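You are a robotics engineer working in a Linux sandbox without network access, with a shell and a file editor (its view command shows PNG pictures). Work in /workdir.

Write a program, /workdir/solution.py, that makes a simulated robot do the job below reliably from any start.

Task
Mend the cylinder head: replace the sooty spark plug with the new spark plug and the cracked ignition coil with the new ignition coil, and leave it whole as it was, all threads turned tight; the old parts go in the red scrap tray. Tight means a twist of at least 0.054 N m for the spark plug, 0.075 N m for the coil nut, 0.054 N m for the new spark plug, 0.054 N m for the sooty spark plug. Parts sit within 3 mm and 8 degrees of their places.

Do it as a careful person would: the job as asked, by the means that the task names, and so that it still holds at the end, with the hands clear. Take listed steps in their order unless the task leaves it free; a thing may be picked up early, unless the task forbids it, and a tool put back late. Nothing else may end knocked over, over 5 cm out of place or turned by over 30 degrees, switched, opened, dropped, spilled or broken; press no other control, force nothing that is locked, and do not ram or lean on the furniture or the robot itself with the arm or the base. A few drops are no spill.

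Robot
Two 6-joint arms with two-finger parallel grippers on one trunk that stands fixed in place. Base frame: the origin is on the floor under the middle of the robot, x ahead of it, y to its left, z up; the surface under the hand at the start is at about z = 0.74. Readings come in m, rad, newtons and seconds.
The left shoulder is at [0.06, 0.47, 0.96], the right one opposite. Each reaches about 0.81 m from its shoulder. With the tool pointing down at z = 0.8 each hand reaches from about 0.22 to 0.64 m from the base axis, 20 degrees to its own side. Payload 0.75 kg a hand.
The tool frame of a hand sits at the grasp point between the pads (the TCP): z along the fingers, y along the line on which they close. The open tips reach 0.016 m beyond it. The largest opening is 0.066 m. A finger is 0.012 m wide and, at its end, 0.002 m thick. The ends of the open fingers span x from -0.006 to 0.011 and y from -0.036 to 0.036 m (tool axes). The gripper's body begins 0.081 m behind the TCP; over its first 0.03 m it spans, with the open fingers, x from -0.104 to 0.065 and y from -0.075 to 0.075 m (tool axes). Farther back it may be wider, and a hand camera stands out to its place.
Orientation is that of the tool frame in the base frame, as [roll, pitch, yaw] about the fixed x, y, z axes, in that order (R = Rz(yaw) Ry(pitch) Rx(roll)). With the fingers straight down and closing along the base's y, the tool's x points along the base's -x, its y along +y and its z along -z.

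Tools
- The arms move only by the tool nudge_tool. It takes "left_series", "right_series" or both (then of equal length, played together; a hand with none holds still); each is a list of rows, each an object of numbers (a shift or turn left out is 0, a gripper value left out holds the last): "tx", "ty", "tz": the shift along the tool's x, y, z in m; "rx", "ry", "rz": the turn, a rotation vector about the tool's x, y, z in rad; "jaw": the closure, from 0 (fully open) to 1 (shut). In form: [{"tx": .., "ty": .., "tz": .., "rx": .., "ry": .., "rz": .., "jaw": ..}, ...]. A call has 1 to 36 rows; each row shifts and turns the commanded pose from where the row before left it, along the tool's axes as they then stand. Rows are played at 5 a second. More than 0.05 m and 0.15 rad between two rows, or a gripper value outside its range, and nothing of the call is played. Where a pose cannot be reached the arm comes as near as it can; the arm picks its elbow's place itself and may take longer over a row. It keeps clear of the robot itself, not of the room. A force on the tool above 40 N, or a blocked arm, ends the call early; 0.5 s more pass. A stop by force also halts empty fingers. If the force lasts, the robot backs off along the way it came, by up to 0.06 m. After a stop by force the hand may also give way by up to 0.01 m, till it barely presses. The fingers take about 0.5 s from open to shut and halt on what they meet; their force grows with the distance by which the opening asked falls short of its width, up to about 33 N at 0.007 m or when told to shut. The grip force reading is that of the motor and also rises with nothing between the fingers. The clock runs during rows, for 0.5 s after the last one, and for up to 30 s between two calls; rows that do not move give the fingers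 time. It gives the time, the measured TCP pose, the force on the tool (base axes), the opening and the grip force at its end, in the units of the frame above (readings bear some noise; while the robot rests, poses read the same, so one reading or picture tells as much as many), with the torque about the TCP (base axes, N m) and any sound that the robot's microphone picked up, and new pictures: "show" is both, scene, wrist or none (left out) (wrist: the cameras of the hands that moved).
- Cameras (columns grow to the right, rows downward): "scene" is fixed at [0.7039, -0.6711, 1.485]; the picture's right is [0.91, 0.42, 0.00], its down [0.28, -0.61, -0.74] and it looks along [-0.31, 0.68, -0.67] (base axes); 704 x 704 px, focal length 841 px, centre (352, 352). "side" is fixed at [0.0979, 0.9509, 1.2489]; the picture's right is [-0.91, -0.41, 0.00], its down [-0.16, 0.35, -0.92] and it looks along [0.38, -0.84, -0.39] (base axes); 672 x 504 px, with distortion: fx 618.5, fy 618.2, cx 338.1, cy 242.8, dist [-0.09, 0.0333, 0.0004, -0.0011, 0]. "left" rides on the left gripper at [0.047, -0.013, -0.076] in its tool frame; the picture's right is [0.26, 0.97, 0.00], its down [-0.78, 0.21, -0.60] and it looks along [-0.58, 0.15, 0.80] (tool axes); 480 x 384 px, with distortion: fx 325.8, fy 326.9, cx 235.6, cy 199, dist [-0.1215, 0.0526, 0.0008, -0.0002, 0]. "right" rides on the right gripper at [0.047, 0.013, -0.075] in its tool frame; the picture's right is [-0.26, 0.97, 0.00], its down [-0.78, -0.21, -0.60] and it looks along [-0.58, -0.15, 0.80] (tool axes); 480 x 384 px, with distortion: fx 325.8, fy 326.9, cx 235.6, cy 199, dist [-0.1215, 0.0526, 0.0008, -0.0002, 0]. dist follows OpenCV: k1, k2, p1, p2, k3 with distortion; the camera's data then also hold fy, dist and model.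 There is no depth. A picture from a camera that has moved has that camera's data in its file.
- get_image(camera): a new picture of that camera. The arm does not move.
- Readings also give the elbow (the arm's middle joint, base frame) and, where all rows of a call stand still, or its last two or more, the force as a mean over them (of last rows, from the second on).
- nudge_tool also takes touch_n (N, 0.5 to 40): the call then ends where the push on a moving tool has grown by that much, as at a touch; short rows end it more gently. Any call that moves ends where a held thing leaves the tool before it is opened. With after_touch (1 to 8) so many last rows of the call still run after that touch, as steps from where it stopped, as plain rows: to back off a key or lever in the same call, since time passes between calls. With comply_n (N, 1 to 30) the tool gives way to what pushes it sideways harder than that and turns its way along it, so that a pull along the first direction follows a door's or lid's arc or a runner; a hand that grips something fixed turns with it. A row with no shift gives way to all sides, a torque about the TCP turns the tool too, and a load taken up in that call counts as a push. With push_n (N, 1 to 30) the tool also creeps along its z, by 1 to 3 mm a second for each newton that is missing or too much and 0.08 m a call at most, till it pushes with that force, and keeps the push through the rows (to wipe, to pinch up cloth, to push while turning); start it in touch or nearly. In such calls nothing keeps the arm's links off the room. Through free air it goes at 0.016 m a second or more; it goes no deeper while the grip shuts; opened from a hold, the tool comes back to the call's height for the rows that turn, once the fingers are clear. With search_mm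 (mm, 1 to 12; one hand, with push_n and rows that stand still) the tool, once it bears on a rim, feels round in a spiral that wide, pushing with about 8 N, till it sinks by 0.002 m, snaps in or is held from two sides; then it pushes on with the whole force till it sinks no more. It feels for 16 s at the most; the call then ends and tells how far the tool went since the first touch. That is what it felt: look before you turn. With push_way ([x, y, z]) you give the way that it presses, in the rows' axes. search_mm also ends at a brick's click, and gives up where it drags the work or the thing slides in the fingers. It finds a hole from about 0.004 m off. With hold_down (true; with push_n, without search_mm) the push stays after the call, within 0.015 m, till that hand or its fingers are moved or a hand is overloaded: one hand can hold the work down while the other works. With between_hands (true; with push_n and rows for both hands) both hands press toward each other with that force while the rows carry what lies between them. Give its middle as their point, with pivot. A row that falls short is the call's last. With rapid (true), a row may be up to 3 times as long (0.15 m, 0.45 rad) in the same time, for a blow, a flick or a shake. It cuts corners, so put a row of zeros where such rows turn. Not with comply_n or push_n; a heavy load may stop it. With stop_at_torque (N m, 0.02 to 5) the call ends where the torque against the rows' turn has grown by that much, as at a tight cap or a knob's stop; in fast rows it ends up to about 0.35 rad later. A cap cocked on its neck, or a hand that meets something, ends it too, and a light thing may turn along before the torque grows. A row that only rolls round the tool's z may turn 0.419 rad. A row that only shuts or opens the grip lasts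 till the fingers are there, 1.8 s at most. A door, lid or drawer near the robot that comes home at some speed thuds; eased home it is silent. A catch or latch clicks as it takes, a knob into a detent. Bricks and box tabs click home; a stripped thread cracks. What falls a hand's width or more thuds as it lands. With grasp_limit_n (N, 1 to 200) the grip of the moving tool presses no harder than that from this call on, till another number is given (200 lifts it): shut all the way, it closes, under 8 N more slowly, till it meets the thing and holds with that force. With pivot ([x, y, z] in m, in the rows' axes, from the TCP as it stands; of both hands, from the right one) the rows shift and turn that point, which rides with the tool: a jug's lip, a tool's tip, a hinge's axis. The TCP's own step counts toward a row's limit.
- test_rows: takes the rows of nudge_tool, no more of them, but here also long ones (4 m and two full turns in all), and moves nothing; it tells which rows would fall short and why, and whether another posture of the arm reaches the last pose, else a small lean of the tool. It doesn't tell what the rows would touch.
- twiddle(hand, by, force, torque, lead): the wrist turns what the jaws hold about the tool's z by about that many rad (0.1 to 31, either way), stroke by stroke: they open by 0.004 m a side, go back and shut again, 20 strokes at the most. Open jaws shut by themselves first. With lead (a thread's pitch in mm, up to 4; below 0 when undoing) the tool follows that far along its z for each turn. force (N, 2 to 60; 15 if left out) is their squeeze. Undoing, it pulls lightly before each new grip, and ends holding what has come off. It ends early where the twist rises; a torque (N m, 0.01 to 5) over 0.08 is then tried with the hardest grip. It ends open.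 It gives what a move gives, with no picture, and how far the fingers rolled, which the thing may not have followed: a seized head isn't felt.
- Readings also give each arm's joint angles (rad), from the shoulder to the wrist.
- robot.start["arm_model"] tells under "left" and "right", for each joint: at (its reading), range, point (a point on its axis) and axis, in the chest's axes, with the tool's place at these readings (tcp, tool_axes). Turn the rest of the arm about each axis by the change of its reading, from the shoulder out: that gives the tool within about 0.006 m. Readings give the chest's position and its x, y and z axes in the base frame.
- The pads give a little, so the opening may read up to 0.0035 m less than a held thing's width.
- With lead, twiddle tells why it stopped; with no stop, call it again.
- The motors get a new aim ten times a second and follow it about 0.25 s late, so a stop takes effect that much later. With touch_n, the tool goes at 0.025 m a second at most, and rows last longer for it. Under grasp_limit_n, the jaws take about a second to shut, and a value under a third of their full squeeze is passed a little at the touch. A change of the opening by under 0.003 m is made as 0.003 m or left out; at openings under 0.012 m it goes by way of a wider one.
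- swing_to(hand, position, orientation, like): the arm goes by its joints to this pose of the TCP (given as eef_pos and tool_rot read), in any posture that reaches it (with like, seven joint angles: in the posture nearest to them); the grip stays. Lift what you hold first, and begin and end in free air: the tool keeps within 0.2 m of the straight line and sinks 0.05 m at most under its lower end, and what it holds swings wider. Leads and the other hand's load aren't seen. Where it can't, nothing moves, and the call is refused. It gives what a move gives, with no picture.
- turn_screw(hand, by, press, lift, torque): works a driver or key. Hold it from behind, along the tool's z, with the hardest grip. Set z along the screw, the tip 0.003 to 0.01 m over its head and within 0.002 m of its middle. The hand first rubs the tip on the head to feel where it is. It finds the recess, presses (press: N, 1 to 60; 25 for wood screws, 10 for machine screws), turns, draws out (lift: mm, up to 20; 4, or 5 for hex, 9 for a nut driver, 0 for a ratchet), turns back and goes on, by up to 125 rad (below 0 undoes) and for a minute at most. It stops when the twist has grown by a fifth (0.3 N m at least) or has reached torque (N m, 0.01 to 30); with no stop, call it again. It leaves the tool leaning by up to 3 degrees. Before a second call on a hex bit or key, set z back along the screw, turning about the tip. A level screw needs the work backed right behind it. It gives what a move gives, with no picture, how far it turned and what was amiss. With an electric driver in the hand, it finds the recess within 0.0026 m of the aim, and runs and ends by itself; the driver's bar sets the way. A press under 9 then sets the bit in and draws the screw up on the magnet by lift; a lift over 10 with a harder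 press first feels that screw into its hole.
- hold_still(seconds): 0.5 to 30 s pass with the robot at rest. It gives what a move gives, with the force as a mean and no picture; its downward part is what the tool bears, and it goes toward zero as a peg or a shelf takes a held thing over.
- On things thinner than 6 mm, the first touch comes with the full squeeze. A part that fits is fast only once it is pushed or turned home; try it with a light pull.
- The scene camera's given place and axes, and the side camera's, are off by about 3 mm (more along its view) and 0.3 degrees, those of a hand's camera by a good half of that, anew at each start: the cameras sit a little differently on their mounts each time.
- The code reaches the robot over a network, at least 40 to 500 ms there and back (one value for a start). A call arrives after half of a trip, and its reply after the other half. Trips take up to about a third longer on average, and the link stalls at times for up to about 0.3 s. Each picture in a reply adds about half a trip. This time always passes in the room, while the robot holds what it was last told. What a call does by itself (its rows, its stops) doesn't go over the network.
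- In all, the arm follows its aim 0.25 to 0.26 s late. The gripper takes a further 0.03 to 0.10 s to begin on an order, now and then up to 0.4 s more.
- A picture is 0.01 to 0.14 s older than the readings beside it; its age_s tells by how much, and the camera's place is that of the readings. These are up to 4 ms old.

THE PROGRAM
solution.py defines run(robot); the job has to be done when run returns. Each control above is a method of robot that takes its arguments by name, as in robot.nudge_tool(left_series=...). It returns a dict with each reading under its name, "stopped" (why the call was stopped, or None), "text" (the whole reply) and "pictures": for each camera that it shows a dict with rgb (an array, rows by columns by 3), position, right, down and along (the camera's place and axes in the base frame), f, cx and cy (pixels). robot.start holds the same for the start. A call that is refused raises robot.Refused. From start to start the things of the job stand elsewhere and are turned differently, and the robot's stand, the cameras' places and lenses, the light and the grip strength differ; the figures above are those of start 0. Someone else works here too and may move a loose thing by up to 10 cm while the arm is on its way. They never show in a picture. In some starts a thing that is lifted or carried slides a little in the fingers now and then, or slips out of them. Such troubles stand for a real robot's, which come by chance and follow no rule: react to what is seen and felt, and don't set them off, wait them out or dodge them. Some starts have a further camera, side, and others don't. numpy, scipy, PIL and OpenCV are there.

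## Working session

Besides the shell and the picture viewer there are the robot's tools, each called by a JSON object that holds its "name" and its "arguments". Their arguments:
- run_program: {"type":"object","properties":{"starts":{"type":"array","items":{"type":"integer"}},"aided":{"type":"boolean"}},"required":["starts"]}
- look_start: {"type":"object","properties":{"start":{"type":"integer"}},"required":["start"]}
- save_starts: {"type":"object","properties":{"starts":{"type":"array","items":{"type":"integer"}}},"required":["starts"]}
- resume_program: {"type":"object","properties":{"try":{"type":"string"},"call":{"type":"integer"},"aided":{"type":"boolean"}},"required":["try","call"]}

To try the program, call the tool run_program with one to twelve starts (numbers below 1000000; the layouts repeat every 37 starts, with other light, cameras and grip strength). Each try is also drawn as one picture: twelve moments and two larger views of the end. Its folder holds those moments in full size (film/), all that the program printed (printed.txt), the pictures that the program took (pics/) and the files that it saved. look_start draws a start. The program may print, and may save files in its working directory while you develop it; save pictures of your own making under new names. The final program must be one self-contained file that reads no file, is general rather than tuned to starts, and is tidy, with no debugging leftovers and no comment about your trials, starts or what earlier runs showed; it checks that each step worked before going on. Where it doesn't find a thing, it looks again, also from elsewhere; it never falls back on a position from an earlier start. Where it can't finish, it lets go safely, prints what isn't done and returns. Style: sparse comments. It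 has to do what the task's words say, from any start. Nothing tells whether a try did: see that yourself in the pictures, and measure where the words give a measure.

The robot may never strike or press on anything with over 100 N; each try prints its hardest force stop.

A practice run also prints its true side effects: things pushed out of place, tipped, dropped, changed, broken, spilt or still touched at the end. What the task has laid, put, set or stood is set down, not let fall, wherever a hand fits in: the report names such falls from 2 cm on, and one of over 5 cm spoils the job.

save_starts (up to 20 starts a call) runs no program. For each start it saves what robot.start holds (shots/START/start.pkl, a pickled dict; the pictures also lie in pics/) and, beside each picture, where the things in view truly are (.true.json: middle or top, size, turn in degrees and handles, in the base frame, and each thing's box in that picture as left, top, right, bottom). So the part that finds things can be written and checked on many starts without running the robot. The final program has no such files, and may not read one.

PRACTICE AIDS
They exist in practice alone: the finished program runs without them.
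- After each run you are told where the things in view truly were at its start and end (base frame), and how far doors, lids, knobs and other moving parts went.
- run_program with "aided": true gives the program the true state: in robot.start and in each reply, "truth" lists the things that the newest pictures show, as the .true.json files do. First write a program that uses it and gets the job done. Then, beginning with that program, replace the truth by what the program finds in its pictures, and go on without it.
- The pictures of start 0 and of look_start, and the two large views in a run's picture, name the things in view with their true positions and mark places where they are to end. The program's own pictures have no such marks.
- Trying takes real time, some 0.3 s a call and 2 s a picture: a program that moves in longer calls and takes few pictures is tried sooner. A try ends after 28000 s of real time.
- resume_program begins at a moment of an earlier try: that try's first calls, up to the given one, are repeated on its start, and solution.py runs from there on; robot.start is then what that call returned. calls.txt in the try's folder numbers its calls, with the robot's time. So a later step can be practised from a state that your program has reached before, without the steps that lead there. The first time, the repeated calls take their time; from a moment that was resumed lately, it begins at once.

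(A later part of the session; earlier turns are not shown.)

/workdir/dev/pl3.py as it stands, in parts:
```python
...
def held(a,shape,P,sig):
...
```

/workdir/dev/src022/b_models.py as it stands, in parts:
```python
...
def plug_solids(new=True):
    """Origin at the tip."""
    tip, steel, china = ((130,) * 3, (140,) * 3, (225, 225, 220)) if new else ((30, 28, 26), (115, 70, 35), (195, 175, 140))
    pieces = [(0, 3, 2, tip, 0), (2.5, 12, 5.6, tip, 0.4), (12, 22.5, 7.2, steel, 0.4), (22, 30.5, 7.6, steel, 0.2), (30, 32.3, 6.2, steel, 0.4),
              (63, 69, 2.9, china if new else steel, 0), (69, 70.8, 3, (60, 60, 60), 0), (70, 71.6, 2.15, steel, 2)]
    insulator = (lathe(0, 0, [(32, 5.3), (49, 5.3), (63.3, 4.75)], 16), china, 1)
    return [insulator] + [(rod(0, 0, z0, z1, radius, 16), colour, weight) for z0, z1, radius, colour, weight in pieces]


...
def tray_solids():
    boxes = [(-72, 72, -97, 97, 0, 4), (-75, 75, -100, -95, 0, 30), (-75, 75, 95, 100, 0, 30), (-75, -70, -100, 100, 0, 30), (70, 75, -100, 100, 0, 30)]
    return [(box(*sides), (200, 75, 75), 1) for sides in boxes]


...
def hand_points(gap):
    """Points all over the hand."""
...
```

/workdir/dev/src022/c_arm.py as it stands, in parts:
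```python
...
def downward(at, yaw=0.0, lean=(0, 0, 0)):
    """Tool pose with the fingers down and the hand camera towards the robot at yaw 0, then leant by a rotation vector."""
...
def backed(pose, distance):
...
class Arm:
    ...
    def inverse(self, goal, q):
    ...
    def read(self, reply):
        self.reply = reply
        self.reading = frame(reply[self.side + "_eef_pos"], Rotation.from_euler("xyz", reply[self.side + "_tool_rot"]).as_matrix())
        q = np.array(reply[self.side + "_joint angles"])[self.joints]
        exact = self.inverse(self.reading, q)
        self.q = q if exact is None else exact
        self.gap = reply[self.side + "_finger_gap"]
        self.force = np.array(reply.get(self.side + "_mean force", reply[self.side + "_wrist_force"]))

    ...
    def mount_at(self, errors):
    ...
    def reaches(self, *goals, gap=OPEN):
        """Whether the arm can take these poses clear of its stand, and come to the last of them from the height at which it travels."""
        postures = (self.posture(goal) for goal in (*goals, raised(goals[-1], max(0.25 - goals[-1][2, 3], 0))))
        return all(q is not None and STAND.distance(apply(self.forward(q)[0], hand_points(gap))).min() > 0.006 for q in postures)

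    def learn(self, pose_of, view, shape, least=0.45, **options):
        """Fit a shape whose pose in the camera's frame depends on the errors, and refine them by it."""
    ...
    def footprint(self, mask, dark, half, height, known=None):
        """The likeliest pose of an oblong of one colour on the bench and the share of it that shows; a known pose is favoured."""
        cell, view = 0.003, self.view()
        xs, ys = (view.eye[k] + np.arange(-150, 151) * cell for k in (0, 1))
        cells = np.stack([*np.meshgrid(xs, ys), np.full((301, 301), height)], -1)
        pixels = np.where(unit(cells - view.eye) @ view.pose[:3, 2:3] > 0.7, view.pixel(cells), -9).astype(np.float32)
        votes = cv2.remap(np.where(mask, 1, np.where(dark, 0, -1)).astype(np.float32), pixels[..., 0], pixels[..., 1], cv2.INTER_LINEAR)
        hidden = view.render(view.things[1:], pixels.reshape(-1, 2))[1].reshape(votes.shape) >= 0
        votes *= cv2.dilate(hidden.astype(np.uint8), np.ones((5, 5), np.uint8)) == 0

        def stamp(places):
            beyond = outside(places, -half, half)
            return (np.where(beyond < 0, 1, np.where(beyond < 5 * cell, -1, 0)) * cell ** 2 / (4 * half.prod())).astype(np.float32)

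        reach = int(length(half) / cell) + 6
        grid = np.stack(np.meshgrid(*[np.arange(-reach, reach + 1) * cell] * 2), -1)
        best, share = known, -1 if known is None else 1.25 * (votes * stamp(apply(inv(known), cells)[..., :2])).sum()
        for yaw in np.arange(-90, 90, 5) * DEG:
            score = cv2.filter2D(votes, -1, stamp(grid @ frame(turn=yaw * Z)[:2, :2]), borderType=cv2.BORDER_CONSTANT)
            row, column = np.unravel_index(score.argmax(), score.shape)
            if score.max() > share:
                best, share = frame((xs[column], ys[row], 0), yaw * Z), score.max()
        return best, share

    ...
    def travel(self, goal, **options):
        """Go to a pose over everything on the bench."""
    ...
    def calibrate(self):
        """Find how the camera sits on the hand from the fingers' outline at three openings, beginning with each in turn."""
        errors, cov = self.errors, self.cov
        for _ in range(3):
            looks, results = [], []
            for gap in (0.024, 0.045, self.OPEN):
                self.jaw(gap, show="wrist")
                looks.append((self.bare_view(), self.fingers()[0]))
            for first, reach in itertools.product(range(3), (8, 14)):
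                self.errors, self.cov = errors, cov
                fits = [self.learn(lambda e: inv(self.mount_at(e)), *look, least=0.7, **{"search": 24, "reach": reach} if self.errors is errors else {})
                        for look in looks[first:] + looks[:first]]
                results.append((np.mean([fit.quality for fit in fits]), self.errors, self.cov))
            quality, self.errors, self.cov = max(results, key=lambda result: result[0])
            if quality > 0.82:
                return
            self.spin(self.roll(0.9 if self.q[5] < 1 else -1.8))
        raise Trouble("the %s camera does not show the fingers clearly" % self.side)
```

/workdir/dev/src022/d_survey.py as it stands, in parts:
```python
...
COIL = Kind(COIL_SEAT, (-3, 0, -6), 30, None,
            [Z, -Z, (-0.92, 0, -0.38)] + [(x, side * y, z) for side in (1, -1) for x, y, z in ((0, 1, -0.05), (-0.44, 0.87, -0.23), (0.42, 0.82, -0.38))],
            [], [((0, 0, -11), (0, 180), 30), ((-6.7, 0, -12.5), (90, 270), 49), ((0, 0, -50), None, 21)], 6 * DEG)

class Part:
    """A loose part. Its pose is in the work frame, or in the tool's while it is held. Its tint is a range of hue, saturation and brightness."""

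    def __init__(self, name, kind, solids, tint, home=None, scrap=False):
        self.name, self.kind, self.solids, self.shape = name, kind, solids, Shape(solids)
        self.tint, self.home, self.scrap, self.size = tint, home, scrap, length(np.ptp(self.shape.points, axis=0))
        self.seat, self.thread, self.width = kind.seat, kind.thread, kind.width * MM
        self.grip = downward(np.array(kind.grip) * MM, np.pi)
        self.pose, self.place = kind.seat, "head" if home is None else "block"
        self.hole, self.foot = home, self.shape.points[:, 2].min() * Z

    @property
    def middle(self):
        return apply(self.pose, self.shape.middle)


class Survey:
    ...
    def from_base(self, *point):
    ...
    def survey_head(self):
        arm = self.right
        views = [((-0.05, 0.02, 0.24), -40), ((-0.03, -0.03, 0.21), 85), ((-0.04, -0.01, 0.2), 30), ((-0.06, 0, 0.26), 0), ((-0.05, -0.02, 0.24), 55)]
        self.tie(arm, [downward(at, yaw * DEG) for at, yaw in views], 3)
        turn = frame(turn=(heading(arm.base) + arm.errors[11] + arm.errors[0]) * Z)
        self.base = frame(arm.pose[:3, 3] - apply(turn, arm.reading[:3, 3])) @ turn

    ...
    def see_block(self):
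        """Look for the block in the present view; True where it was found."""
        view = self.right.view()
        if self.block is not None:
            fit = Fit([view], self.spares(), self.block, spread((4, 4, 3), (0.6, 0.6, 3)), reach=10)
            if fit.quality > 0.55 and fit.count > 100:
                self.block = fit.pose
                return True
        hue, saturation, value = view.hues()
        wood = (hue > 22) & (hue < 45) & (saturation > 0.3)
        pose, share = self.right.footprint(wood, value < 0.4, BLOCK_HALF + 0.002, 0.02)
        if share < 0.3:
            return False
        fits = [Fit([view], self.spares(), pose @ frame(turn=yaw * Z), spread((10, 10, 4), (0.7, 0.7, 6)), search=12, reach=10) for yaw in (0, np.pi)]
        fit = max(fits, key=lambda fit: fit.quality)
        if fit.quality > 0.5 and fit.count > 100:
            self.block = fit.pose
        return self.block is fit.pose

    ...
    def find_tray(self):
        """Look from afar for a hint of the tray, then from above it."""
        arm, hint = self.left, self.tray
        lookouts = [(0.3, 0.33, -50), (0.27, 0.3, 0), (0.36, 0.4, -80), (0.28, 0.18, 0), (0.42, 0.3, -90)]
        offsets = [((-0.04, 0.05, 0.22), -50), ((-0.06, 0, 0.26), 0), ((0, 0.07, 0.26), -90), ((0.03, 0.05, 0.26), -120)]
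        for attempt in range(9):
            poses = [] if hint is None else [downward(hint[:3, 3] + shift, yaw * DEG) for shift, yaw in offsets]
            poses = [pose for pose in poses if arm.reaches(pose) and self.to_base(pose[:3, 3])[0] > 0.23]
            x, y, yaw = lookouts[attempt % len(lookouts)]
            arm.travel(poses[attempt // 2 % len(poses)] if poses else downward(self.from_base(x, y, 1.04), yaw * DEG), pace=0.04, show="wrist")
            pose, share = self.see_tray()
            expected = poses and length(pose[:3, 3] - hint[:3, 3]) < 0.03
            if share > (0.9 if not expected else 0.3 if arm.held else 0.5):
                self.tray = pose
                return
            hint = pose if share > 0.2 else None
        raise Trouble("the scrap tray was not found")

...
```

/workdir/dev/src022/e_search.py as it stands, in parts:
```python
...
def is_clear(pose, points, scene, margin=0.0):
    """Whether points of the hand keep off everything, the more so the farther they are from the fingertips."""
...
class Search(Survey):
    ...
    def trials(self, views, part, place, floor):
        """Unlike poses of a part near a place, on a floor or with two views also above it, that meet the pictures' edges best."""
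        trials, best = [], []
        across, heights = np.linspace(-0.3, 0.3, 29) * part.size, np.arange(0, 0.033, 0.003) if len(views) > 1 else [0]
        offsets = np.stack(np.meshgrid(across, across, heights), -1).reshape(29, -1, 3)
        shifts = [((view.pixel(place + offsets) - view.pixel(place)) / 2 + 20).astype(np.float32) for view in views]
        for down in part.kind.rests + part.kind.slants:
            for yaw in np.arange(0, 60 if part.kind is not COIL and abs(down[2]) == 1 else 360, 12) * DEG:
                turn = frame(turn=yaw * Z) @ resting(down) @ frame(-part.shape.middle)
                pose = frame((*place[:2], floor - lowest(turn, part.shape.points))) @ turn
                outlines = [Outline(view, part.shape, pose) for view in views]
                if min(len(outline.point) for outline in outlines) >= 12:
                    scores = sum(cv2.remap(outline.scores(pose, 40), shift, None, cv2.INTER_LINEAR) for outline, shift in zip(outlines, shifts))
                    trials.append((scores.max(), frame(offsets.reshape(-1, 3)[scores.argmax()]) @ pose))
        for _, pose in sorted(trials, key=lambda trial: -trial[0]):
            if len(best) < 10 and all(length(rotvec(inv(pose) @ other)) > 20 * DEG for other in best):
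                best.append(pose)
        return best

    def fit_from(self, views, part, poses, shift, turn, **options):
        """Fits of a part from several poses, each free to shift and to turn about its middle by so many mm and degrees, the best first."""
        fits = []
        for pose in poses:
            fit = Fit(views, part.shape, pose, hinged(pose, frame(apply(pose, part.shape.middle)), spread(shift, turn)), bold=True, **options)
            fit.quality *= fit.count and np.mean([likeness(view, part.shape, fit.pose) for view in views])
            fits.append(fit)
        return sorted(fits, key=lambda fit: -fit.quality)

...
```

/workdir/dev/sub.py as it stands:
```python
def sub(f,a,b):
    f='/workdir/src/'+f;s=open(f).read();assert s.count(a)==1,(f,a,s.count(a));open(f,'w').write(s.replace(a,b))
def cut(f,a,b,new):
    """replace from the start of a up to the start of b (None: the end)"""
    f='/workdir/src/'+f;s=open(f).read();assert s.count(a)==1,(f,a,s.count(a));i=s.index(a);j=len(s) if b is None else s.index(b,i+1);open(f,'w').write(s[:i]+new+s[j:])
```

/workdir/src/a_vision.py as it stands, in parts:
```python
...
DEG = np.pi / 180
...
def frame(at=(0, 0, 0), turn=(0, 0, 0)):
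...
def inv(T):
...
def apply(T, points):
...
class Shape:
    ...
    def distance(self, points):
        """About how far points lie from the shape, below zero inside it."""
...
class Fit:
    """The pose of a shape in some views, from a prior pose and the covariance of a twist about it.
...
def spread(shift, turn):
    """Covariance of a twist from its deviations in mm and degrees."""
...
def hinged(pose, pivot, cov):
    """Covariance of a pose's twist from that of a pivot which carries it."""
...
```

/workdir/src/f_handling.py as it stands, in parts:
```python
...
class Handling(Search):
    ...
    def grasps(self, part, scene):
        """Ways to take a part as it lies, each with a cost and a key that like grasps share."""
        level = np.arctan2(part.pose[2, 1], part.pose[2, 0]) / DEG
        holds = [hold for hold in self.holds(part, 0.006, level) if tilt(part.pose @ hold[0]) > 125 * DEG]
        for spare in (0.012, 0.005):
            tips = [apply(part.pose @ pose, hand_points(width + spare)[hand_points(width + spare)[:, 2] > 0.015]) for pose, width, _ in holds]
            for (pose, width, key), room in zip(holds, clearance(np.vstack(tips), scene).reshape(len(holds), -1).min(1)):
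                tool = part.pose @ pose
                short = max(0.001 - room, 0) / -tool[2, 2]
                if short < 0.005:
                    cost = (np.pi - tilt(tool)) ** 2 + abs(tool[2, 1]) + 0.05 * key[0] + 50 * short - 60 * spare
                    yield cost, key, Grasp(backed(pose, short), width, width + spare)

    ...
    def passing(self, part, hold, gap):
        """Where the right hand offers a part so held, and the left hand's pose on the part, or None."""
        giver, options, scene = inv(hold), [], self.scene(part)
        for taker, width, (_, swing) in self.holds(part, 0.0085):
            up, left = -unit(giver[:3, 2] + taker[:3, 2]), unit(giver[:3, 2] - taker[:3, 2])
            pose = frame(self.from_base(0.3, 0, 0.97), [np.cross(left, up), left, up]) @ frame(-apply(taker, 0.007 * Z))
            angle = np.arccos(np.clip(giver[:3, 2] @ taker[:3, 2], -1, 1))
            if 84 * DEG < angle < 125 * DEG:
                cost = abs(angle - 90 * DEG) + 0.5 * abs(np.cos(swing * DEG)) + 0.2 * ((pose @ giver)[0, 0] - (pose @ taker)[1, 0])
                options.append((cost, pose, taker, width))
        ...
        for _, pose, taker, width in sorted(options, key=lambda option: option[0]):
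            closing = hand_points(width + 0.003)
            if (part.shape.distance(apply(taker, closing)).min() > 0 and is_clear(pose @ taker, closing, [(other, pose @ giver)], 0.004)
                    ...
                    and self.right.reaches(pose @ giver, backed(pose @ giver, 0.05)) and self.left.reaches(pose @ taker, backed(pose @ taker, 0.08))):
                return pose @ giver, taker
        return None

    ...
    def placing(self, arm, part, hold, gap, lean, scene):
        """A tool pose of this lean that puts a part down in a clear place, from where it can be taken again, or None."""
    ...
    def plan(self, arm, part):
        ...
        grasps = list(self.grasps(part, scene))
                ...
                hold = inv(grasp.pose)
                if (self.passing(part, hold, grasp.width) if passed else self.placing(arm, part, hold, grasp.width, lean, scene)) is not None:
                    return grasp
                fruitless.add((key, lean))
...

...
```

```bash
cd /workdir; cat > /tmp/e4.py <<'EOF'
exec(open('/workdir/dev/sub.py').read())
sub('b_models.py','''(30, 32.3, 6.2, steel, 0.4),
              (63, 69, 2.9, china if new else steel, 0), (69, 70.8, 3, (60, 60, 60), 0), (70, 71.6, 2.15, steel, 2)]''','''
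              (30, 32.3, 6.2, steel, 0.4), (63, 69, 2.9, china if new else steel, 0), (69, 70.8, 3, (60, 60, 60), 0),
              (70, 71.6, 2.15, steel, 2)]''')
sub('b_models.py','(22, 30.5, 7.6, steel, 0.2), \n','(22, 30.5, 7.6, steel, 0.2),\n')
sub('b_models.py','''(-75, 75, 95, 100, 0, 30), (-75, -70,''','''(-75, 75, 95, 100, 0, 30),
             (-75, -70,''')
sub('c_arm.py','''"""Whether the arm can take these poses clear of its stand, and come to the last of them from the height at which it travels."""''',
'''"""Whether the arm can take these poses clear of its stand, and come to the last of them from the height of its travels."""''')
sub('c_arm.py','''                fits = [self.learn(lambda e: inv(self.mount_at(e)), *look, least=0.7, **{"search": 24, "reach": reach} if self.errors is errors else {})
                        for look in looks[first:] + looks[:first]]
''','''                fits = []
                for look in looks[first:] + looks[:first]:
                    wide = {"search": 24, "reach": reach} if self.errors is errors else {}
                    fits.append(self.learn(lambda e: inv(self.mount_at(e)), *look, least=0.7, **wide))
''')
sub('d_survey.py','''            [Z, -Z, (-0.92, 0, -0.38)] + [(x, side * y, z)''','''            [Z, -Z, (-0.92, 0, -0.38)]
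            + [(x, side * y, z)''')
sub('d_survey.py','''"""A loose part. Its pose is in the work frame, or in the tool's while it is held. Its tint is a range of hue, saturation and brightness."""''',
'''"""A loose part. Its pose is in the work frame, or in the tool's while held; its tint gives ranges of hue, saturation and value."""''')
sub('d_survey.py','''((-0.04, -0.01, 0.2), 30), ((-0.06''','''((-0.04, -0.01, 0.2), 30),
                 ((-0.06''')
sub('d_survey.py','''search=12, reach=10) for yaw in (0, np.pi)]''','''search=12, reach=10)
                for yaw in (0, np.pi)]''')
sub('d_survey.py','''            arm.travel(poses[attempt // 2 % len(poses)] if poses else downward(self.from_base(x, y, 1.04), yaw * DEG), pace=0.04, show="wrist")
''','''            goal = poses[attempt // 2 % len(poses)] if poses else downward(self.from_base(x, y, 1.04), yaw * DEG)
            arm.travel(goal, pace=0.04, show="wrist")
''')
sub('e_search.py','''cv2.INTER_LINEAR) for outline, shift in zip(outlines, shifts))''','''cv2.INTER_LINEAR)
                                 for outline, shift in zip(outlines, shifts))''')
sub('e_search.py','''            fit = Fit(views, part.shape, pose, hinged(pose, frame(apply(pose, part.shape.middle)), spread(shift, turn)), bold=True, **options)
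''','''            cov = hinged(pose, frame(apply(pose, part.shape.middle)), spread(shift, turn))
            fit = Fit(views, part.shape, pose, cov, bold=True, **options)
''')
sub('f_handling.py','''            tips = [apply(part.pose @ pose, hand_points(width + spare)[hand_points(width + spare)[:, 2] > 0.015]) for pose, width, _ in holds]
''','''            hands = [hand_points(width + spare) for _, width, _ in holds]
            tips = [apply(part.pose @ pose, hand[hand[:, 2] > 0.015]) for (pose, _, _), hand in zip(holds, hands)]
''')
cut('f_handling.py','''            closing = hand_points(width + 0.003)''','''                return pose @ giver, taker''','''            closing, offer = hand_points(width + 0.003), pose @ giver
            obstacles = [(other, offer), (part.shape, pose)]
            if (part.shape.distance(apply(taker, closing)).min() > 0 and is_clear(pose @ taker, closing, obstacles[:1], 0.004)
                    and all(is_clear(backed(pose @ taker, way), hand, obstacles, 0.004) for way in (0, 0.015, 0.035))
                    and all(is_clear(pose @ tool, hand, scene, 0.01) for tool in (giver, taker))
                    and self.right.reaches(offer, backed(offer, 0.05)) and self.left.reaches(pose @ taker, backed(pose @ taker, 0.08))):
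''')
sub('f_handling.py','return pose @ giver, taker','return offer, taker')
sub('f_handling.py','''                if (self.passing(part, hold, grasp.width) if passed else self.placing(arm, part, hold, grasp.width, lean, scene)) is not None:
''','''                riddance = self.passing(part, hold, grasp.width) if passed else self.placing(arm, part, hold, grasp.width, lean, scene)
                if riddance is not None:
''')
EOF
python3 /tmp/e4.py; awk 'length>140{print FILENAME":"FNR": "length}' src/*.py; sed -n 66,76p src/b_models.py; sh dev/mk.sh dev/x.py; sh dev/dr.sh 0 8 17 23;  N=5 sh dev/rec.sh 31 23
```

```text
src/c_arm.py:127: 141

def plug_solids(new=True):
    """Origin at the tip."""
    tip, steel, china = ((130,) * 3, (140,) * 3, (225, 225, 220)) if new else ((30, 28, 26), (115, 70, 35), (195, 175, 140))
    pieces = [(0, 3, 2, tip, 0), (2.5, 12, 5.6, tip, 0.4), (12, 22.5, 7.2, steel, 0.4), (22, 30.5, 7.6, steel, 0.2),
              (30, 32.3, 6.2, steel, 0.4), (63, 69, 2.9, china if new else steel, 0), (69, 70.8, 3, (60, 60, 60), 0),
              (70, 71.6, 2.15, steel, 2)]
    insulator = (lathe(0, 0, [(32, 5.3), (49, 5.3), (63.3, 4.75)], 16), china, 1)
    return [insulator] + [(rod(0, 0, z0, z1, radius, 16), colour, weight) for z0, z1, radius, colour, weight in pieces]


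== 0       1 Done;      1 time 497.7999999999882; 
== 8       1 Done;      1 time 501.3999999999881; 
== 17       1 Done;      1 time 496.79999999998824; 
== 23       1 Done;      1 time 494.7999999999884; 
31 coil nut [0.46, -0.41] gap27 t0 R ok cpu1 sim24
31 cracked i [0.33, -0.29] gap49 t180 R ok cpu37 sim68
31 sooty spa [0.22, 0.07] gap50 t0 L ok cpu5 sim53
31 new spark [0.3, -0.42] gap83 t93 R t93 R block R ok cpu8 sim88
31 new ignit [0.33, -0.42] gap61 t68 R t0 R ok cpu3 sim57
23 coil nut [0.5, -0.21] gap7 t180 R t102 R t0 R ok cpu5 sim100
23 cracked i [0.37, 0.01] gap3 t87 L ok cpu2 sim51
23 sooty spa [0.41, -0.31] gap61 t0 R ok cpu141 sim60
23 new spark [0.39, -0.3] gap47 t0 R ok cpu1 sim24
23 new ignit [0.49, -0.25] gap31 t180 R t68 R t0 R ok cpu5 sim91
```

```bash
cd /workdir; sed -n 127p src/c_arm.py; python3 - <<'EOF'
exec(open('/workdir/dev/sub.py').read())
sub('c_arm.py','''        self.reading = frame(reply[self.side + "_eef_pos"], Rotation.from_euler("xyz", reply[self.side + "_tool_rot"]).as_matrix())
''','''        self.reading = frame(reply[self.side + "_eef_pos"], Rotation.from_euler("xyz", reply[self.side + "_tool_rot"]).as_matrix())
''')
EOF
sed -n 122,130p src/c_arm.py
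```

```text
        q = self.inverse(inv(frame(e[6:9], e[9:12]) @ self.base) @ goal @ inv(frame(e[18:21], e[21:])), (self.q if q is None else q) + e[:6])
        return self.pose @ self.mount_at(self.errors)

    def solve(self, goal, q=None):
        """Joint readings that put the tool at a pose, or None where it is out of easy reach."""
        e = self.errors
        q = self.inverse(inv(frame(e[6:9], e[9:12]) @ self.base) @ goal @ inv(frame(e[18:21], e[21:])), (self.q if q is None else q) + e[:6])
        if q is None:
            return None
        q = q - e[:6]
```

```bash
cd /workdir; python3 - <<'EOF'
exec(open('/workdir/dev/sub.py').read())
sub('c_arm.py','''        q = self.inverse(inv(frame(e[6:9], e[9:12]) @ self.base) @ goal @ inv(frame(e[18:21], e[21:])), (self.q if q is None else q) + e[:6])
''','''        goal = inv(frame(e[6:9], e[9:12]) @ self.base) @ goal @ inv(frame(e[18:21], e[21:]))
        q = self.inverse(goal, (self.q if q is None else q) + e[:6])
''')
EOF
sh dev/mk.sh dev/x.py; sh dev/dr.sh 0 8; rm -rf dev/src024; cp -r src dev/src024
```

```text
== 0       1 Done;      1 time 497.7999999999882; 
== 8       1 Done;      1 time 501.3999999999881; 
```

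{"name": "run_program", "arguments": {"starts": [624,625,626,627,628,629,630,631,632,633,634,635], "aided": true}}

```text
start 624: the program ran to its end; ended at 725 s after 275 calls; force stops 0; side effects: none; picture: runs/024_start624/film.png
truly, at the start (base frame, m): cylinder head middle [0.405, -0.105, 0.814], turned -90.0 degrees; spark plug middle [0.383, -0.023, 0.834], turned -90.0 degrees; ignition coil middle [0.378, -0.026, 0.871], turned -90.0 degrees; coil nut middle [0.352, -0.045, 0.886], turned -90.0 degrees; spark plug middle [0.383, -0.105, 0.834], turned -90.0 degrees; ignition coil middle [0.378, -0.108, 0.871], turned -90.0 degrees; coil nut middle [0.352, -0.127, 0.886], turned -90.0 degrees; new spark plug middle [0.47, -0.325, 0.781], turned -101.0 degrees; new ignition coil middle [0.453, -0.389, 0.778], turned -101.0 degrees; coil nut middle [0.352, -0.209, 0.886], turned -90.0 degrees; sooty spark plug middle [0.383, -0.187, 0.834], turned -90.0 degrees; cracked ignition coil middle [0.378, -0.19, 0.871], turned -90.0 degrees; red scrap tray top [0.34, 0.175, 0.744], turned -90.0 degrees; red scrap tray middle [0.34, 0.175, 0.755], turned -90.0 degrees; leaflet middle [0.616, 0.128, 0.873], turned -89.0 degrees; spares block middle [0.463, -0.36, 0.754], turned -101.0 degrees
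truly, at the end (base frame, m): cylinder head middle [0.405, -0.105, 0.814], turned -90.0 degrees; spark plug middle [0.383, -0.023, 0.834], turned -90.0 degrees; ignition coil middle [0.378, -0.026, 0.871], turned -90.0 degrees; coil nut middle [0.352, -0.045, 0.886], turned -90.0 degrees; spark plug middle [0.383, -0.105, 0.834], turned -90.0 degrees; ignition coil middle [0.378, -0.108, 0.871], turned -90.0 degrees; coil nut middle [0.352, -0.127, 0.886], turned -90.0 degrees; new spark plug middle [0.383, -0.187, 0.834], turned -57.0 degrees; new ignition coil middle [0.378, -0.19, 0.871], turned -90.0 degrees; coil nut middle [0.352, -0.209, 0.886], turned -61.0 degrees; sooty spark plug middle [0.341, 0.142, 0.751], turned 40.0 degrees; cracked ignition coil middle [0.344, 0.215, 0.76], turned -132.0 degrees; red scrap tray top [0.34, 0.175, 0.744], turned -90.0 degrees; spares block middle [0.463, -0.36, 0.754], turned -101.0 degrees; red scrap tray middle [0.34, 0.175, 0.755], turned -90.0 degrees
Done

start 625: the program ran to its end; ended at 836 s after 299 calls; force stops 0; side effects: none; picture: runs/024_start625/film.png
truly, at the start (base frame, m): cylinder head middle [0.455, -0.005, 0.814], turned -90.0 degrees; spark plug middle [0.433, 0.077, 0.834], turned -90.0 degrees; ignition coil middle [0.428, 0.074, 0.871], turned -90.0 degrees; coil nut middle [0.402, 0.055, 0.886], turned -90.0 degrees; spark plug middle [0.433, -0.005, 0.834], turned -90.0 degrees; ignition coil middle [0.428, -0.008, 0.871], turned -90.0 degrees; coil nut middle [0.402, -0.027, 0.886], turned -90.0 degrees; new spark plug middle [0.395, -0.192, 0.781], turned -117.0 degrees; new ignition coil middle [0.361, -0.249, 0.778], turned -117.0 degrees; coil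 nut middle [0.402, -0.109, 0.886], turned -90.0 degrees; sooty spark plug middle [0.433, -0.087, 0.834], turned -90.0 degrees; cracked ignition coil middle [0.428, -0.09, 0.871], turned -90.0 degrees; red scrap tray top [0.39, 0.275, 0.744], turned -90.0 degrees; spares block middle [0.379, -0.224, 0.754], turned -117.0 degrees; red scrap tray middle [0.39, 0.275, 0.755], turned -90.0 degrees
truly, at the end (base frame, m): cylinder head middle [0.455, -0.005, 0.814], turned -90.0 degrees; ignition coil middle [0.428, 0.074, 0.871], turned -90.0 degrees; coil nut middle [0.402, 0.055, 0.886], turned -90.0 degrees; spark plug middle [0.433, -0.005, 0.834], turned -90.0 degrees; ignition coil middle [0.428, -0.008, 0.871], turned -90.0 degrees; coil nut middle [0.402, -0.027, 0.886], turned -90.0 degrees; new spark plug middle [0.433, -0.087, 0.834], turned -71.0 degrees; new ignition coil middle [0.428, -0.09, 0.871], turned -89.0 degrees; coil nut middle [0.402, -0.109, 0.886], turned -1.0 degrees; sooty spark plug middle [0.392, 0.238, 0.751], turned 39.0 degrees; cracked ignition coil middle [0.394, 0.313, 0.76], turned -116.0 degrees; red scrap tray top [0.39, 0.275, 0.744], turned -90.0 degrees; red scrap tray middle [0.39, 0.275, 0.755], turned -90.0 degrees; spares block middle [0.379, -0.224, 0.754], turned -117.0 degrees; leaflet middle [0.653, 0.283, 0.873], turned -80.0 degrees
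Mishap: the coil nut slipped out of the fingers
Done

start 626: the program ran to its end; ended at 777 s after 285 calls; force stops 0; side effects: none; picture: runs/024_start626/film.png
truly, at the start (base frame, m): cylinder head middle [0.505, -0.055, 0.814], turned -90.0 degrees; spark plug middle [0.483, 0.027, 0.834], turned -90.0 degrees; ignition coil middle [0.478, 0.024, 0.871], turned -90.0 degrees; coil nut middle [0.452, 0.005, 0.886], turned -90.0 degrees; spark plug middle [0.483, -0.055, 0.834], turned -90.0 degrees; ignition coil middle [0.478, -0.058, 0.871], turned -90.0 degrees; coil nut middle [0.452, -0.077, 0.886], turned -90.0 degrees; new spark plug middle [0.467, -0.273, 0.781], turned -125.0 degrees; new ignition coil middle [0.424, -0.324, 0.778], turned -125.0 degrees; coil nut middle [0.452, -0.159, 0.886], turned -90.0 degrees; sooty spark plug middle [0.483, -0.137, 0.834], turned -90.0 degrees; cracked ignition coil middle [0.478, -0.14, 0.871], turned -90.0 degrees; red scrap tray top [0.44, 0.225, 0.744], turned -90.0 degrees; red scrap tray middle [0.44, 0.225, 0.755], turned -90.0 degrees; spares block middle [0.446, -0.302, 0.754], turned -125.0 degrees
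truly, at the end (base frame, m): cylinder head middle [0.505, -0.055, 0.814], turned -90.0 degrees; spark plug middle [0.483, 0.027, 0.834], turned -90.0 degrees; ignition coil middle [0.478, 0.024, 0.871], turned -90.0 degrees; coil nut middle [0.452, 0.005, 0.886], turned -90.0 degrees; spark plug middle [0.483, -0.055, 0.834], turned -90.0 degrees; ignition coil middle [0.478, -0.058, 0.871], turned -90.0 degrees; coil nut middle [0.452, -0.077, 0.886], turned -90.0 degrees; new spark plug middle [0.483, -0.137, 0.834], turned -90.0 degrees; new ignition coil middle [0.478, -0.14, 0.871], turned -90.0 degrees; coil nut middle [0.452, -0.159, 0.886], turned -1.0 degrees; sooty spark plug middle [0.44, 0.191, 0.751], turned 53.0 degrees; cracked ignition coil middle [0.44, 0.26, 0.76], turned -119.0 degrees; red scrap tray top [0.44, 0.225, 0.744], turned -90.0 degrees; spares block middle [0.445, -0.303, 0.754], turned -125.0 degrees; red scrap tray middle [0.44, 0.225, 0.755], turned -90.0 degrees
Done

start 627: the program ran to its end; ended at 687 s after 283 calls; force stops 0; side effects: none; picture: runs/024_start627/film.png
truly, at the start (base frame, m): cylinder head middle [0.455, -0.155, 0.814], turned -90.0 degrees; spark plug middle [0.433, -0.073, 0.834], turned -90.0 degrees; ignition coil middle [0.428, -0.076, 0.871], turned -90.0 degrees; coil nut middle [0.402, -0.095, 0.886], turned -90.0 degrees; spark plug middle [0.433, -0.155, 0.834], turned -90.0 degrees; ignition coil middle [0.428, -0.158, 0.871], turned -90.0 degrees; coil nut middle [0.402, -0.177, 0.886], turned -90.0 degrees; new spark plug middle [0.468, -0.419, 0.781], turned -83.0 degrees; new ignition coil middle [0.471, -0.486, 0.778], turned -83.0 degrees; coil nut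 middle [0.402, -0.259, 0.886], turned -90.0 degrees; sooty spark plug middle [0.433, -0.237, 0.834], turned -90.0 degrees; cracked ignition coil middle [0.428, -0.24, 0.871], turned -90.0 degrees; red scrap tray top [0.39, 0.125, 0.744], turned -90.0 degrees; red scrap tray middle [0.39, 0.125, 0.755], turned -90.0 degrees; spares block middle [0.472, -0.454, 0.754], turned -83.0 degrees
truly, at the end (base frame, m): cylinder head middle [0.455, -0.155, 0.814], turned -90.0 degrees; spark plug middle [0.433, -0.073, 0.834], turned -90.0 degrees; ignition coil middle [0.428, -0.076, 0.871], turned -90.0 degrees; coil nut middle [0.402, -0.095, 0.886], turned -90.0 degrees; spark plug middle [0.433, -0.155, 0.834], turned -90.0 degrees; ignition coil middle [0.428, -0.158, 0.871], turned -90.0 degrees; coil nut middle [0.402, -0.177, 0.886], turned -90.0 degrees; new spark plug middle [0.433, -0.237, 0.834], turned -51.0 degrees; new ignition coil middle [0.428, -0.24, 0.871], turned -90.0 degrees; coil nut middle [0.402, -0.259, 0.886], turned -55.0 degrees; sooty spark plug middle [0.393, 0.097, 0.751], turned 43.0 degrees; cracked ignition coil middle [0.393, 0.17, 0.76], turned -134.0 degrees; red scrap tray top [0.39, 0.125, 0.744], turned -90.0 degrees; spares block middle [0.471, -0.454, 0.754], turned -83.0 degrees; red scrap tray middle [0.39, 0.125, 0.755], turned -90.0 degrees
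Done

start 628: the program ran to its end; ended at 712 s after 292 calls; force stops 0; side effects: none; picture: runs/024_start628/film.png
truly, at the start (base frame, m): cylinder head middle [0.455, -0.005, 0.814], turned -90.0 degrees; spark plug middle [0.433, 0.077, 0.834], turned -90.0 degrees; ignition coil middle [0.428, 0.074, 0.871], turned -90.0 degrees; coil nut middle [0.402, 0.055, 0.886], turned -90.0 degrees; spark plug middle [0.433, -0.005, 0.834], turned -90.0 degrees; ignition coil middle [0.428, -0.008, 0.871], turned -90.0 degrees; coil nut middle [0.402, -0.027, 0.886], turned -90.0 degrees; new spark plug middle [0.353, -0.206, 0.781], turned -104.0 degrees; new ignition coil middle [0.333, -0.27, 0.778], turned -104.0 degrees; coil nut middle [0.402, -0.109, 0.886], turned -90.0 degrees; sooty spark plug middle [0.433, -0.087, 0.834], turned -90.0 degrees; cracked ignition coil middle [0.428, -0.09, 0.871], turned -90.0 degrees; red scrap tray top [0.39, 0.275, 0.744], turned -90.0 degrees; red scrap tray middle [0.39, 0.275, 0.755], turned -90.0 degrees; spares block middle [0.345, -0.241, 0.754], turned -104.0 degrees; leaflet middle [0.701, 0.164, 0.873], turned -95.0 degrees
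truly, at the end (base frame, m): cylinder head middle [0.455, -0.005, 0.814], turned -90.0 degrees; spark plug middle [0.433, 0.077, 0.834], turned -90.0 degrees; ignition coil middle [0.428, 0.074, 0.871], turned -90.0 degrees; coil nut middle [0.402, 0.055, 0.886], turned -90.0 degrees; spark plug middle [0.433, -0.005, 0.834], turned -90.0 degrees; ignition coil middle [0.428, -0.008, 0.871], turned -90.0 degrees; coil nut middle [0.402, -0.027, 0.886], turned -90.0 degrees; new spark plug middle [0.433, -0.087, 0.834], turned -57.0 degrees; new ignition coil middle [0.428, -0.09, 0.871], turned -89.0 degrees; coil nut middle [0.402, -0.109, 0.886], turned -62.0 degrees; sooty spark plug middle [0.386, 0.232, 0.751], turned 33.0 degrees; cracked ignition coil middle [0.391, 0.311, 0.76], turned -116.0 degrees; red scrap tray top [0.39, 0.275, 0.744], turned -90.0 degrees; red scrap tray middle [0.39, 0.275, 0.755], turned -90.0 degrees; spares block middle [0.343, -0.242, 0.754], turned -103.0 degrees
Done

start 629: the program ran to its end; ended at 765 s after 296 calls; force stops 0; side effects: none; picture: runs/024_start629/film.png
truly, at the start (base frame, m): cylinder head middle [0.455, -0.005, 0.814], turned -90.0 degrees; spark plug middle [0.433, 0.077, 0.834], turned -90.0 degrees; ignition coil middle [0.428, 0.074, 0.871], turned -90.0 degrees; coil nut middle [0.402, 0.055, 0.886], turned -90.0 degrees; spark plug middle [0.433, -0.005, 0.834], turned -90.0 degrees; ignition coil middle [0.428, -0.008, 0.871], turned -90.0 degrees; coil nut middle [0.402, -0.027, 0.886], turned -90.0 degrees; new spark plug middle [0.418, -0.25, 0.781], turned -82.0 degrees; new ignition coil middle [0.422, -0.317, 0.778], turned -82.0 degrees; coil nut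 middle [0.402, -0.109, 0.886], turned -90.0 degrees; sooty spark plug middle [0.433, -0.087, 0.834], turned -90.0 degrees; cracked ignition coil middle [0.428, -0.09, 0.871], turned -90.0 degrees; red scrap tray top [0.39, 0.275, 0.744], turned -90.0 degrees; red scrap tray middle [0.39, 0.275, 0.755], turned -90.0 degrees; spares block middle [0.423, -0.286, 0.754], turned -82.0 degrees
truly, at the end (base frame, m): cylinder head middle [0.455, -0.005, 0.814], turned -90.0 degrees; ignition coil middle [0.428, 0.074, 0.871], turned -90.0 degrees; coil nut middle [0.402, 0.055, 0.886], turned -90.0 degrees; ignition coil middle [0.428, -0.008, 0.871], turned -90.0 degrees; coil nut middle [0.402, -0.027, 0.886], turned -90.0 degrees; new spark plug middle [0.433, -0.087, 0.834], turned -36.0 degrees; new ignition coil middle [0.428, -0.09, 0.871], turned -89.0 degrees; coil nut middle [0.402, -0.109, 0.886], turned -62.0 degrees; sooty spark plug middle [0.39, 0.239, 0.751], turned 55.0 degrees; cracked ignition coil middle [0.389, 0.314, 0.76], turned -118.0 degrees; red scrap tray top [0.39, 0.275, 0.744], turned -90.0 degrees; spares block middle [0.42, -0.287, 0.754], turned -83.0 degrees; red scrap tray middle [0.39, 0.275, 0.755], turned -90.0 degrees; leaflet middle [0.696, 0.34, 0.873], turned -92.0 degrees
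Done

start 630: the program ran to its end; ended at 824 s after 302 calls; force stops 0; side effects: none; picture: runs/024_start630/film.png
truly, at the start (base frame, m): cylinder head middle [0.405, -0.055, 0.814], turned -90.0 degrees; spark plug middle [0.383, 0.027, 0.834], turned -90.0 degrees; ignition coil middle [0.378, 0.024, 0.871], turned -90.0 degrees; coil nut middle [0.352, 0.005, 0.886], turned -90.0 degrees; spark plug middle [0.383, -0.055, 0.834], turned -90.0 degrees; ignition coil middle [0.378, -0.058, 0.871], turned -90.0 degrees; coil nut middle [0.352, -0.077, 0.886], turned -90.0 degrees; new spark plug middle [0.437, -0.315, 0.781], turned -124.0 degrees; new ignition coil middle [0.396, -0.367, 0.778], turned -124.0 degrees; coil nut middle [0.352, -0.159, 0.886], turned -90.0 degrees; sooty spark plug middle [0.383, -0.137, 0.834], turned -90.0 degrees; cracked ignition coil middle [0.378, -0.14, 0.871], turned -90.0 degrees; red scrap tray top [0.34, 0.225, 0.744], turned -90.0 degrees; red scrap tray middle [0.34, 0.225, 0.755], turned -90.0 degrees; spares block middle [0.417, -0.344, 0.754], turned -124.0 degrees; leaflet middle [0.618, 0.12, 0.873], turned -89.0 degrees
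truly, at the end (base frame, m): cylinder head middle [0.405, -0.055, 0.814], turned -90.0 degrees; spark plug middle [0.383, 0.027, 0.834], turned -90.0 degrees; ignition coil middle [0.378, 0.024, 0.871], turned -90.0 degrees; coil nut middle [0.352, 0.005, 0.886], turned -90.0 degrees; spark plug middle [0.383, -0.055, 0.834], turned -90.0 degrees; ignition coil middle [0.378, -0.058, 0.871], turned -90.0 degrees; coil nut middle [0.352, -0.077, 0.886], turned -90.0 degrees; new spark plug middle [0.383, -0.137, 0.834], turned -86.0 degrees; new ignition coil middle [0.378, -0.14, 0.871], turned -90.0 degrees; coil nut middle [0.352, -0.159, 0.886], turned 0.0 degrees; sooty spark plug middle [0.34, 0.187, 0.751], turned 47.0 degrees; cracked ignition coil middle [0.341, 0.265, 0.76], turned -128.0 degrees; red scrap tray top [0.34, 0.225, 0.744], turned -90.0 degrees; spares block middle [0.414, -0.346, 0.754], turned -124.0 degrees; red scrap tray middle [0.34, 0.225, 0.755], turned -90.0 degrees
Mishap: the new spark plug slipped out of the fingers
Done

start 631: the program ran to its end; ended at 671 s after 271 calls; force stops 0; side effects: none; picture: runs/024_start631/film.png
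truly, at the start (base frame, m): cylinder head middle [0.455, -0.005, 0.814], turned -90.0 degrees; spark plug middle [0.433, 0.077, 0.834], turned -90.0 degrees; ignition coil middle [0.428, 0.074, 0.871], turned -90.0 degrees; coil nut middle [0.402, 0.055, 0.886], turned -90.0 degrees; spark plug middle [0.433, -0.005, 0.834], turned -90.0 degrees; ignition coil middle [0.428, -0.008, 0.871], turned -90.0 degrees; coil nut middle [0.402, -0.027, 0.886], turned -90.0 degrees; new spark plug middle [0.286, -0.17, 0.781], turned -81.0 degrees; new ignition coil middle [0.292, -0.236, 0.778], turned -81.0 degrees; coil nut middle [0.402, -0.109, 0.886], turned -90.0 degrees; sooty spark plug middle [0.433, -0.087, 0.834], turned -90.0 degrees; cracked ignition coil middle [0.428, -0.09, 0.871], turned -90.0 degrees; red scrap tray top [0.39, 0.275, 0.744], turned -90.0 degrees; red scrap tray middle [0.39, 0.275, 0.755], turned -90.0 degrees; leaflet middle [0.654, 0.193, 0.873], turned -81.0 degrees
truly, at the end (base frame, m): cylinder head middle [0.455, -0.005, 0.814], turned -90.0 degrees; spark plug middle [0.433, 0.077, 0.834], turned -90.0 degrees; ignition coil middle [0.428, 0.074, 0.871], turned -90.0 degrees; coil nut middle [0.402, 0.055, 0.886], turned -90.0 degrees; spark plug middle [0.433, -0.005, 0.834], turned -90.0 degrees; ignition coil middle [0.428, -0.008, 0.871], turned -90.0 degrees; coil nut middle [0.402, -0.027, 0.886], turned -90.0 degrees; new spark plug middle [0.433, -0.087, 0.834], turned -34.0 degrees; new ignition coil middle [0.428, -0.09, 0.871], turned -90.0 degrees; coil nut middle [0.402, -0.109, 0.886], turned -62.0 degrees; sooty spark plug middle [0.391, 0.237, 0.751], turned 54.0 degrees; cracked ignition coil middle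 [0.395, 0.311, 0.76], turned -117.0 degrees; red scrap tray top [0.39, 0.275, 0.744], turned -90.0 degrees; red scrap tray middle [0.39, 0.275, 0.755], turned -90.0 degrees; spares block middle [0.291, -0.207, 0.754], turned -80.0 degrees
Done

start 632: the program ran to its end; ended at 756 s after 313 calls; force stops 0; side effects: none; picture: runs/024_start632/film.png
truly, at the start (base frame, m): cylinder head middle [0.455, -0.005, 0.814], turned -90.0 degrees; spark plug middle [0.433, 0.077, 0.834], turned -90.0 degrees; ignition coil middle [0.428, 0.074, 0.871], turned -90.0 degrees; coil nut middle [0.402, 0.055, 0.886], turned -90.0 degrees; spark plug middle [0.433, -0.005, 0.834], turned -90.0 degrees; ignition coil middle [0.428, -0.008, 0.871], turned -90.0 degrees; coil nut middle [0.402, -0.027, 0.886], turned -90.0 degrees; new spark plug middle [0.347, -0.198, 0.781], turned -102.0 degrees; new ignition coil middle [0.329, -0.262, 0.778], turned -102.0 degrees; coil nut middle [0.402, -0.109, 0.886], turned -90.0 degrees; sooty spark plug middle [0.433, -0.087, 0.834], turned -90.0 degrees; cracked ignition coil middle [0.428, -0.09, 0.871], turned -90.0 degrees; red scrap tray top [0.39, 0.275, 0.744], turned -90.0 degrees; spares block middle [0.34, -0.233, 0.754], turned -102.0 degrees; red scrap tray middle [0.39, 0.275, 0.755], turned -90.0 degrees; leaflet middle [0.655, 0.192, 0.873], turned -82.0 degrees
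truly, at the end (base frame, m): cylinder head middle [0.455, -0.005, 0.814], turned -90.0 degrees; ignition coil middle [0.428, 0.074, 0.871], turned -90.0 degrees; coil nut middle [0.402, 0.055, 0.886], turned -90.0 degrees; spark plug middle [0.433, -0.005, 0.834], turned -90.0 degrees; ignition coil middle [0.428, -0.008, 0.871], turned -90.0 degrees; coil nut middle [0.402, -0.027, 0.886], turned -90.0 degrees; new spark plug middle [0.433, -0.087, 0.834], turned -54.0 degrees; new ignition coil middle [0.428, -0.09, 0.871], turned -89.0 degrees; coil nut middle [0.402, -0.109, 0.886], turned -59.0 degrees; sooty spark plug middle [0.389, 0.237, 0.751], turned 40.0 degrees; cracked ignition coil middle [0.393, 0.314, 0.76], turned -116.0 degrees; red scrap tray top [0.39, 0.275, 0.744], turned -90.0 degrees; red scrap tray middle [0.39, 0.275, 0.755], turned -90.0 degrees; spares block middle [0.337, -0.235, 0.754], turned -102.0 degrees
Done

start 633: the program ran to its end; ended at 746 s after 284 calls; force stops 0; side effects: none; picture: runs/024_start633/film.png
truly, at the start (base frame, m): cylinder head middle [0.405, -0.005, 0.814], turned -90.0 degrees; spark plug middle [0.383, 0.077, 0.834], turned -90.0 degrees; ignition coil middle [0.378, 0.074, 0.871], turned -90.0 degrees; coil nut middle [0.352, 0.055, 0.886], turned -90.0 degrees; spark plug middle [0.383, -0.005, 0.834], turned -90.0 degrees; ignition coil middle [0.378, -0.008, 0.871], turned -90.0 degrees; coil nut middle [0.352, -0.027, 0.886], turned -90.0 degrees; new spark plug middle [0.372, -0.273, 0.781], turned -80.0 degrees; new ignition coil middle [0.379, -0.34, 0.778], turned -80.0 degrees; coil nut middle [0.352, -0.109, 0.886], turned -90.0 degrees; sooty spark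 plug middle [0.383, -0.087, 0.834], turned -90.0 degrees; cracked ignition coil middle [0.378, -0.09, 0.871], turned -90.0 degrees; red scrap tray top [0.34, 0.275, 0.744], turned -90.0 degrees; red scrap tray middle [0.34, 0.275, 0.755], turned -90.0 degrees; spares block middle [0.378, -0.309, 0.754], turned -80.0 degrees; leaflet middle [0.609, 0.326, 0.873], turned -79.0 degrees
truly, at the end (base frame, m): cylinder head middle [0.405, -0.005, 0.814], turned -90.0 degrees; spark plug middle [0.383, 0.077, 0.834], turned -90.0 degrees; ignition coil middle [0.378, 0.074, 0.871], turned -90.0 degrees; coil nut middle [0.352, 0.055, 0.886], turned -90.0 degrees; spark plug middle [0.383, -0.005, 0.834], turned -90.0 degrees; ignition coil middle [0.378, -0.008, 0.871], turned -90.0 degrees; coil nut middle [0.352, -0.027, 0.886], turned -90.0 degrees; new spark plug middle [0.383, -0.087, 0.834], turned -28.0 degrees; new ignition coil middle [0.378, -0.09, 0.871], turned -89.0 degrees; coil nut middle [0.352, -0.109, 0.886], turned -2.0 degrees; sooty spark plug middle [0.342, 0.237, 0.751], turned 51.0 degrees; cracked ignition coil middle [0.346, 0.312, 0.76], turned -119.0 degrees; red scrap tray top [0.34, 0.275, 0.744], turned -90.0 degrees; spares block middle [0.377, -0.309, 0.754], turned -80.0 degrees; red scrap tray middle [0.34, 0.275, 0.755], turned -90.0 degrees; leaflet middle [0.609, 0.326, 0.873], turned -79.0 degrees
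Done

start 634: the program ran to its end; ended at 821 s after 294 calls; force stops 0; side effects: none; picture: runs/024_start634/film.png
truly, at the start (base frame, m): cylinder head middle [0.405, -0.055, 0.814], turned -90.0 degrees; spark plug middle [0.383, 0.027, 0.834], turned -90.0 degrees; ignition coil middle [0.378, 0.024, 0.871], turned -90.0 degrees; coil nut middle [0.352, 0.005, 0.886], turned -90.0 degrees; spark plug middle [0.383, -0.055, 0.834], turned -90.0 degrees; ignition coil middle [0.378, -0.058, 0.871], turned -90.0 degrees; coil nut middle [0.352, -0.077, 0.886], turned -90.0 degrees; new spark plug middle [0.415, -0.229, 0.781], turned -83.0 degrees; new ignition coil middle [0.418, -0.295, 0.778], turned -83.0 degrees; coil nut middle [0.352, -0.159, 0.886], turned -90.0 degrees; sooty spark plug middle [0.383, -0.137, 0.834], turned -90.0 degrees; cracked ignition coil middle [0.378, -0.14, 0.871], turned -90.0 degrees; red scrap tray top [0.34, 0.225, 0.744], turned -90.0 degrees; red scrap tray middle [0.34, 0.225, 0.755], turned -90.0 degrees; spares block middle [0.419, -0.264, 0.754], turned -83.0 degrees; leaflet middle [0.627, 0.294, 0.873], turned -101.0 degrees
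truly, at the end (base frame, m): cylinder head middle [0.405, -0.055, 0.814], turned -90.0 degrees; spark plug middle [0.383, 0.027, 0.834], turned -90.0 degrees; ignition coil middle [0.378, 0.024, 0.871], turned -90.0 degrees; coil nut middle [0.352, 0.005, 0.886], turned -90.0 degrees; spark plug middle [0.383, -0.055, 0.834], turned -90.0 degrees; ignition coil middle [0.378, -0.058, 0.871], turned -90.0 degrees; coil nut middle [0.352, -0.077, 0.886], turned -90.0 degrees; new spark plug middle [0.383, -0.137, 0.834], turned -35.0 degrees; new ignition coil middle [0.378, -0.14, 0.871], turned -89.0 degrees; coil nut middle [0.352, -0.159, 0.886], turned -63.0 degrees; sooty spark plug middle [0.343, 0.19, 0.751], turned 46.0 degrees; cracked ignition coil middle [0.345, 0.261, 0.76], turned -127.0 degrees; red scrap tray top [0.34, 0.225, 0.744], turned -90.0 degrees; spares block middle [0.418, -0.265, 0.754], turned -82.0 degrees; red scrap tray middle [0.34, 0.225, 0.755], turned -90.0 degrees; leaflet middle [0.627, 0.294, 0.873], turned -101.0 degrees
Done

start 635: the program ran to its end; ended at 728 s after 293 calls; force stops 0; side effects: none; picture: runs/024_start635/film.png
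truly, at the start (base frame, m): cylinder head middle [0.455, -0.105, 0.814], turned -90.0 degrees; spark plug middle [0.433, -0.023, 0.834], turned -90.0 degrees; ignition coil middle [0.428, -0.026, 0.871], turned -90.0 degrees; coil nut middle [0.402, -0.045, 0.886], turned -90.0 degrees; spark plug middle [0.433, -0.105, 0.834], turned -90.0 degrees; ignition coil middle [0.428, -0.108, 0.871], turned -90.0 degrees; coil nut middle [0.402, -0.127, 0.886], turned -90.0 degrees; new spark plug middle [0.464, -0.372, 0.781], turned -92.0 degrees; new ignition coil middle [0.457, -0.439, 0.778], turned -92.0 degrees; coil nut middle [0.402, -0.209, 0.886], turned -90.0 degrees; sooty spark plug middle [0.433, -0.187, 0.834], turned -90.0 degrees; cracked ignition coil middle [0.428, -0.19, 0.871], turned -90.0 degrees; red scrap tray top [0.39, 0.175, 0.744], turned -90.0 degrees; red scrap tray middle [0.39, 0.175, 0.755], turned -90.0 degrees; spares block middle [0.463, -0.408, 0.754], turned -92.0 degrees
truly, at the end (base frame, m): cylinder head middle [0.455, -0.105, 0.814], turned -90.0 degrees; spark plug middle [0.433, -0.023, 0.834], turned -90.0 degrees; ignition coil middle [0.428, -0.026, 0.871], turned -90.0 degrees; coil nut middle [0.402, -0.045, 0.886], turned -90.0 degrees; spark plug middle [0.433, -0.105, 0.834], turned -90.0 degrees; ignition coil middle [0.428, -0.108, 0.871], turned -90.0 degrees; coil nut middle [0.402, -0.127, 0.886], turned -90.0 degrees; new spark plug middle [0.433, -0.187, 0.834], turned -60.0 degrees; new ignition coil middle [0.428, -0.19, 0.871], turned -90.0 degrees; coil nut middle [0.402, -0.209, 0.886], turned -62.0 degrees; sooty spark plug middle [0.391, 0.142, 0.751], turned 47.0 degrees; cracked ignition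 coil middle [0.392, 0.216, 0.76], turned -128.0 degrees; red scrap tray top [0.39, 0.175, 0.744], turned -90.0 degrees; spares block middle [0.462, -0.408, 0.754], turned -92.0 degrees; red scrap tray middle [0.39, 0.175, 0.755], turned -90.0 degrees
Done
```

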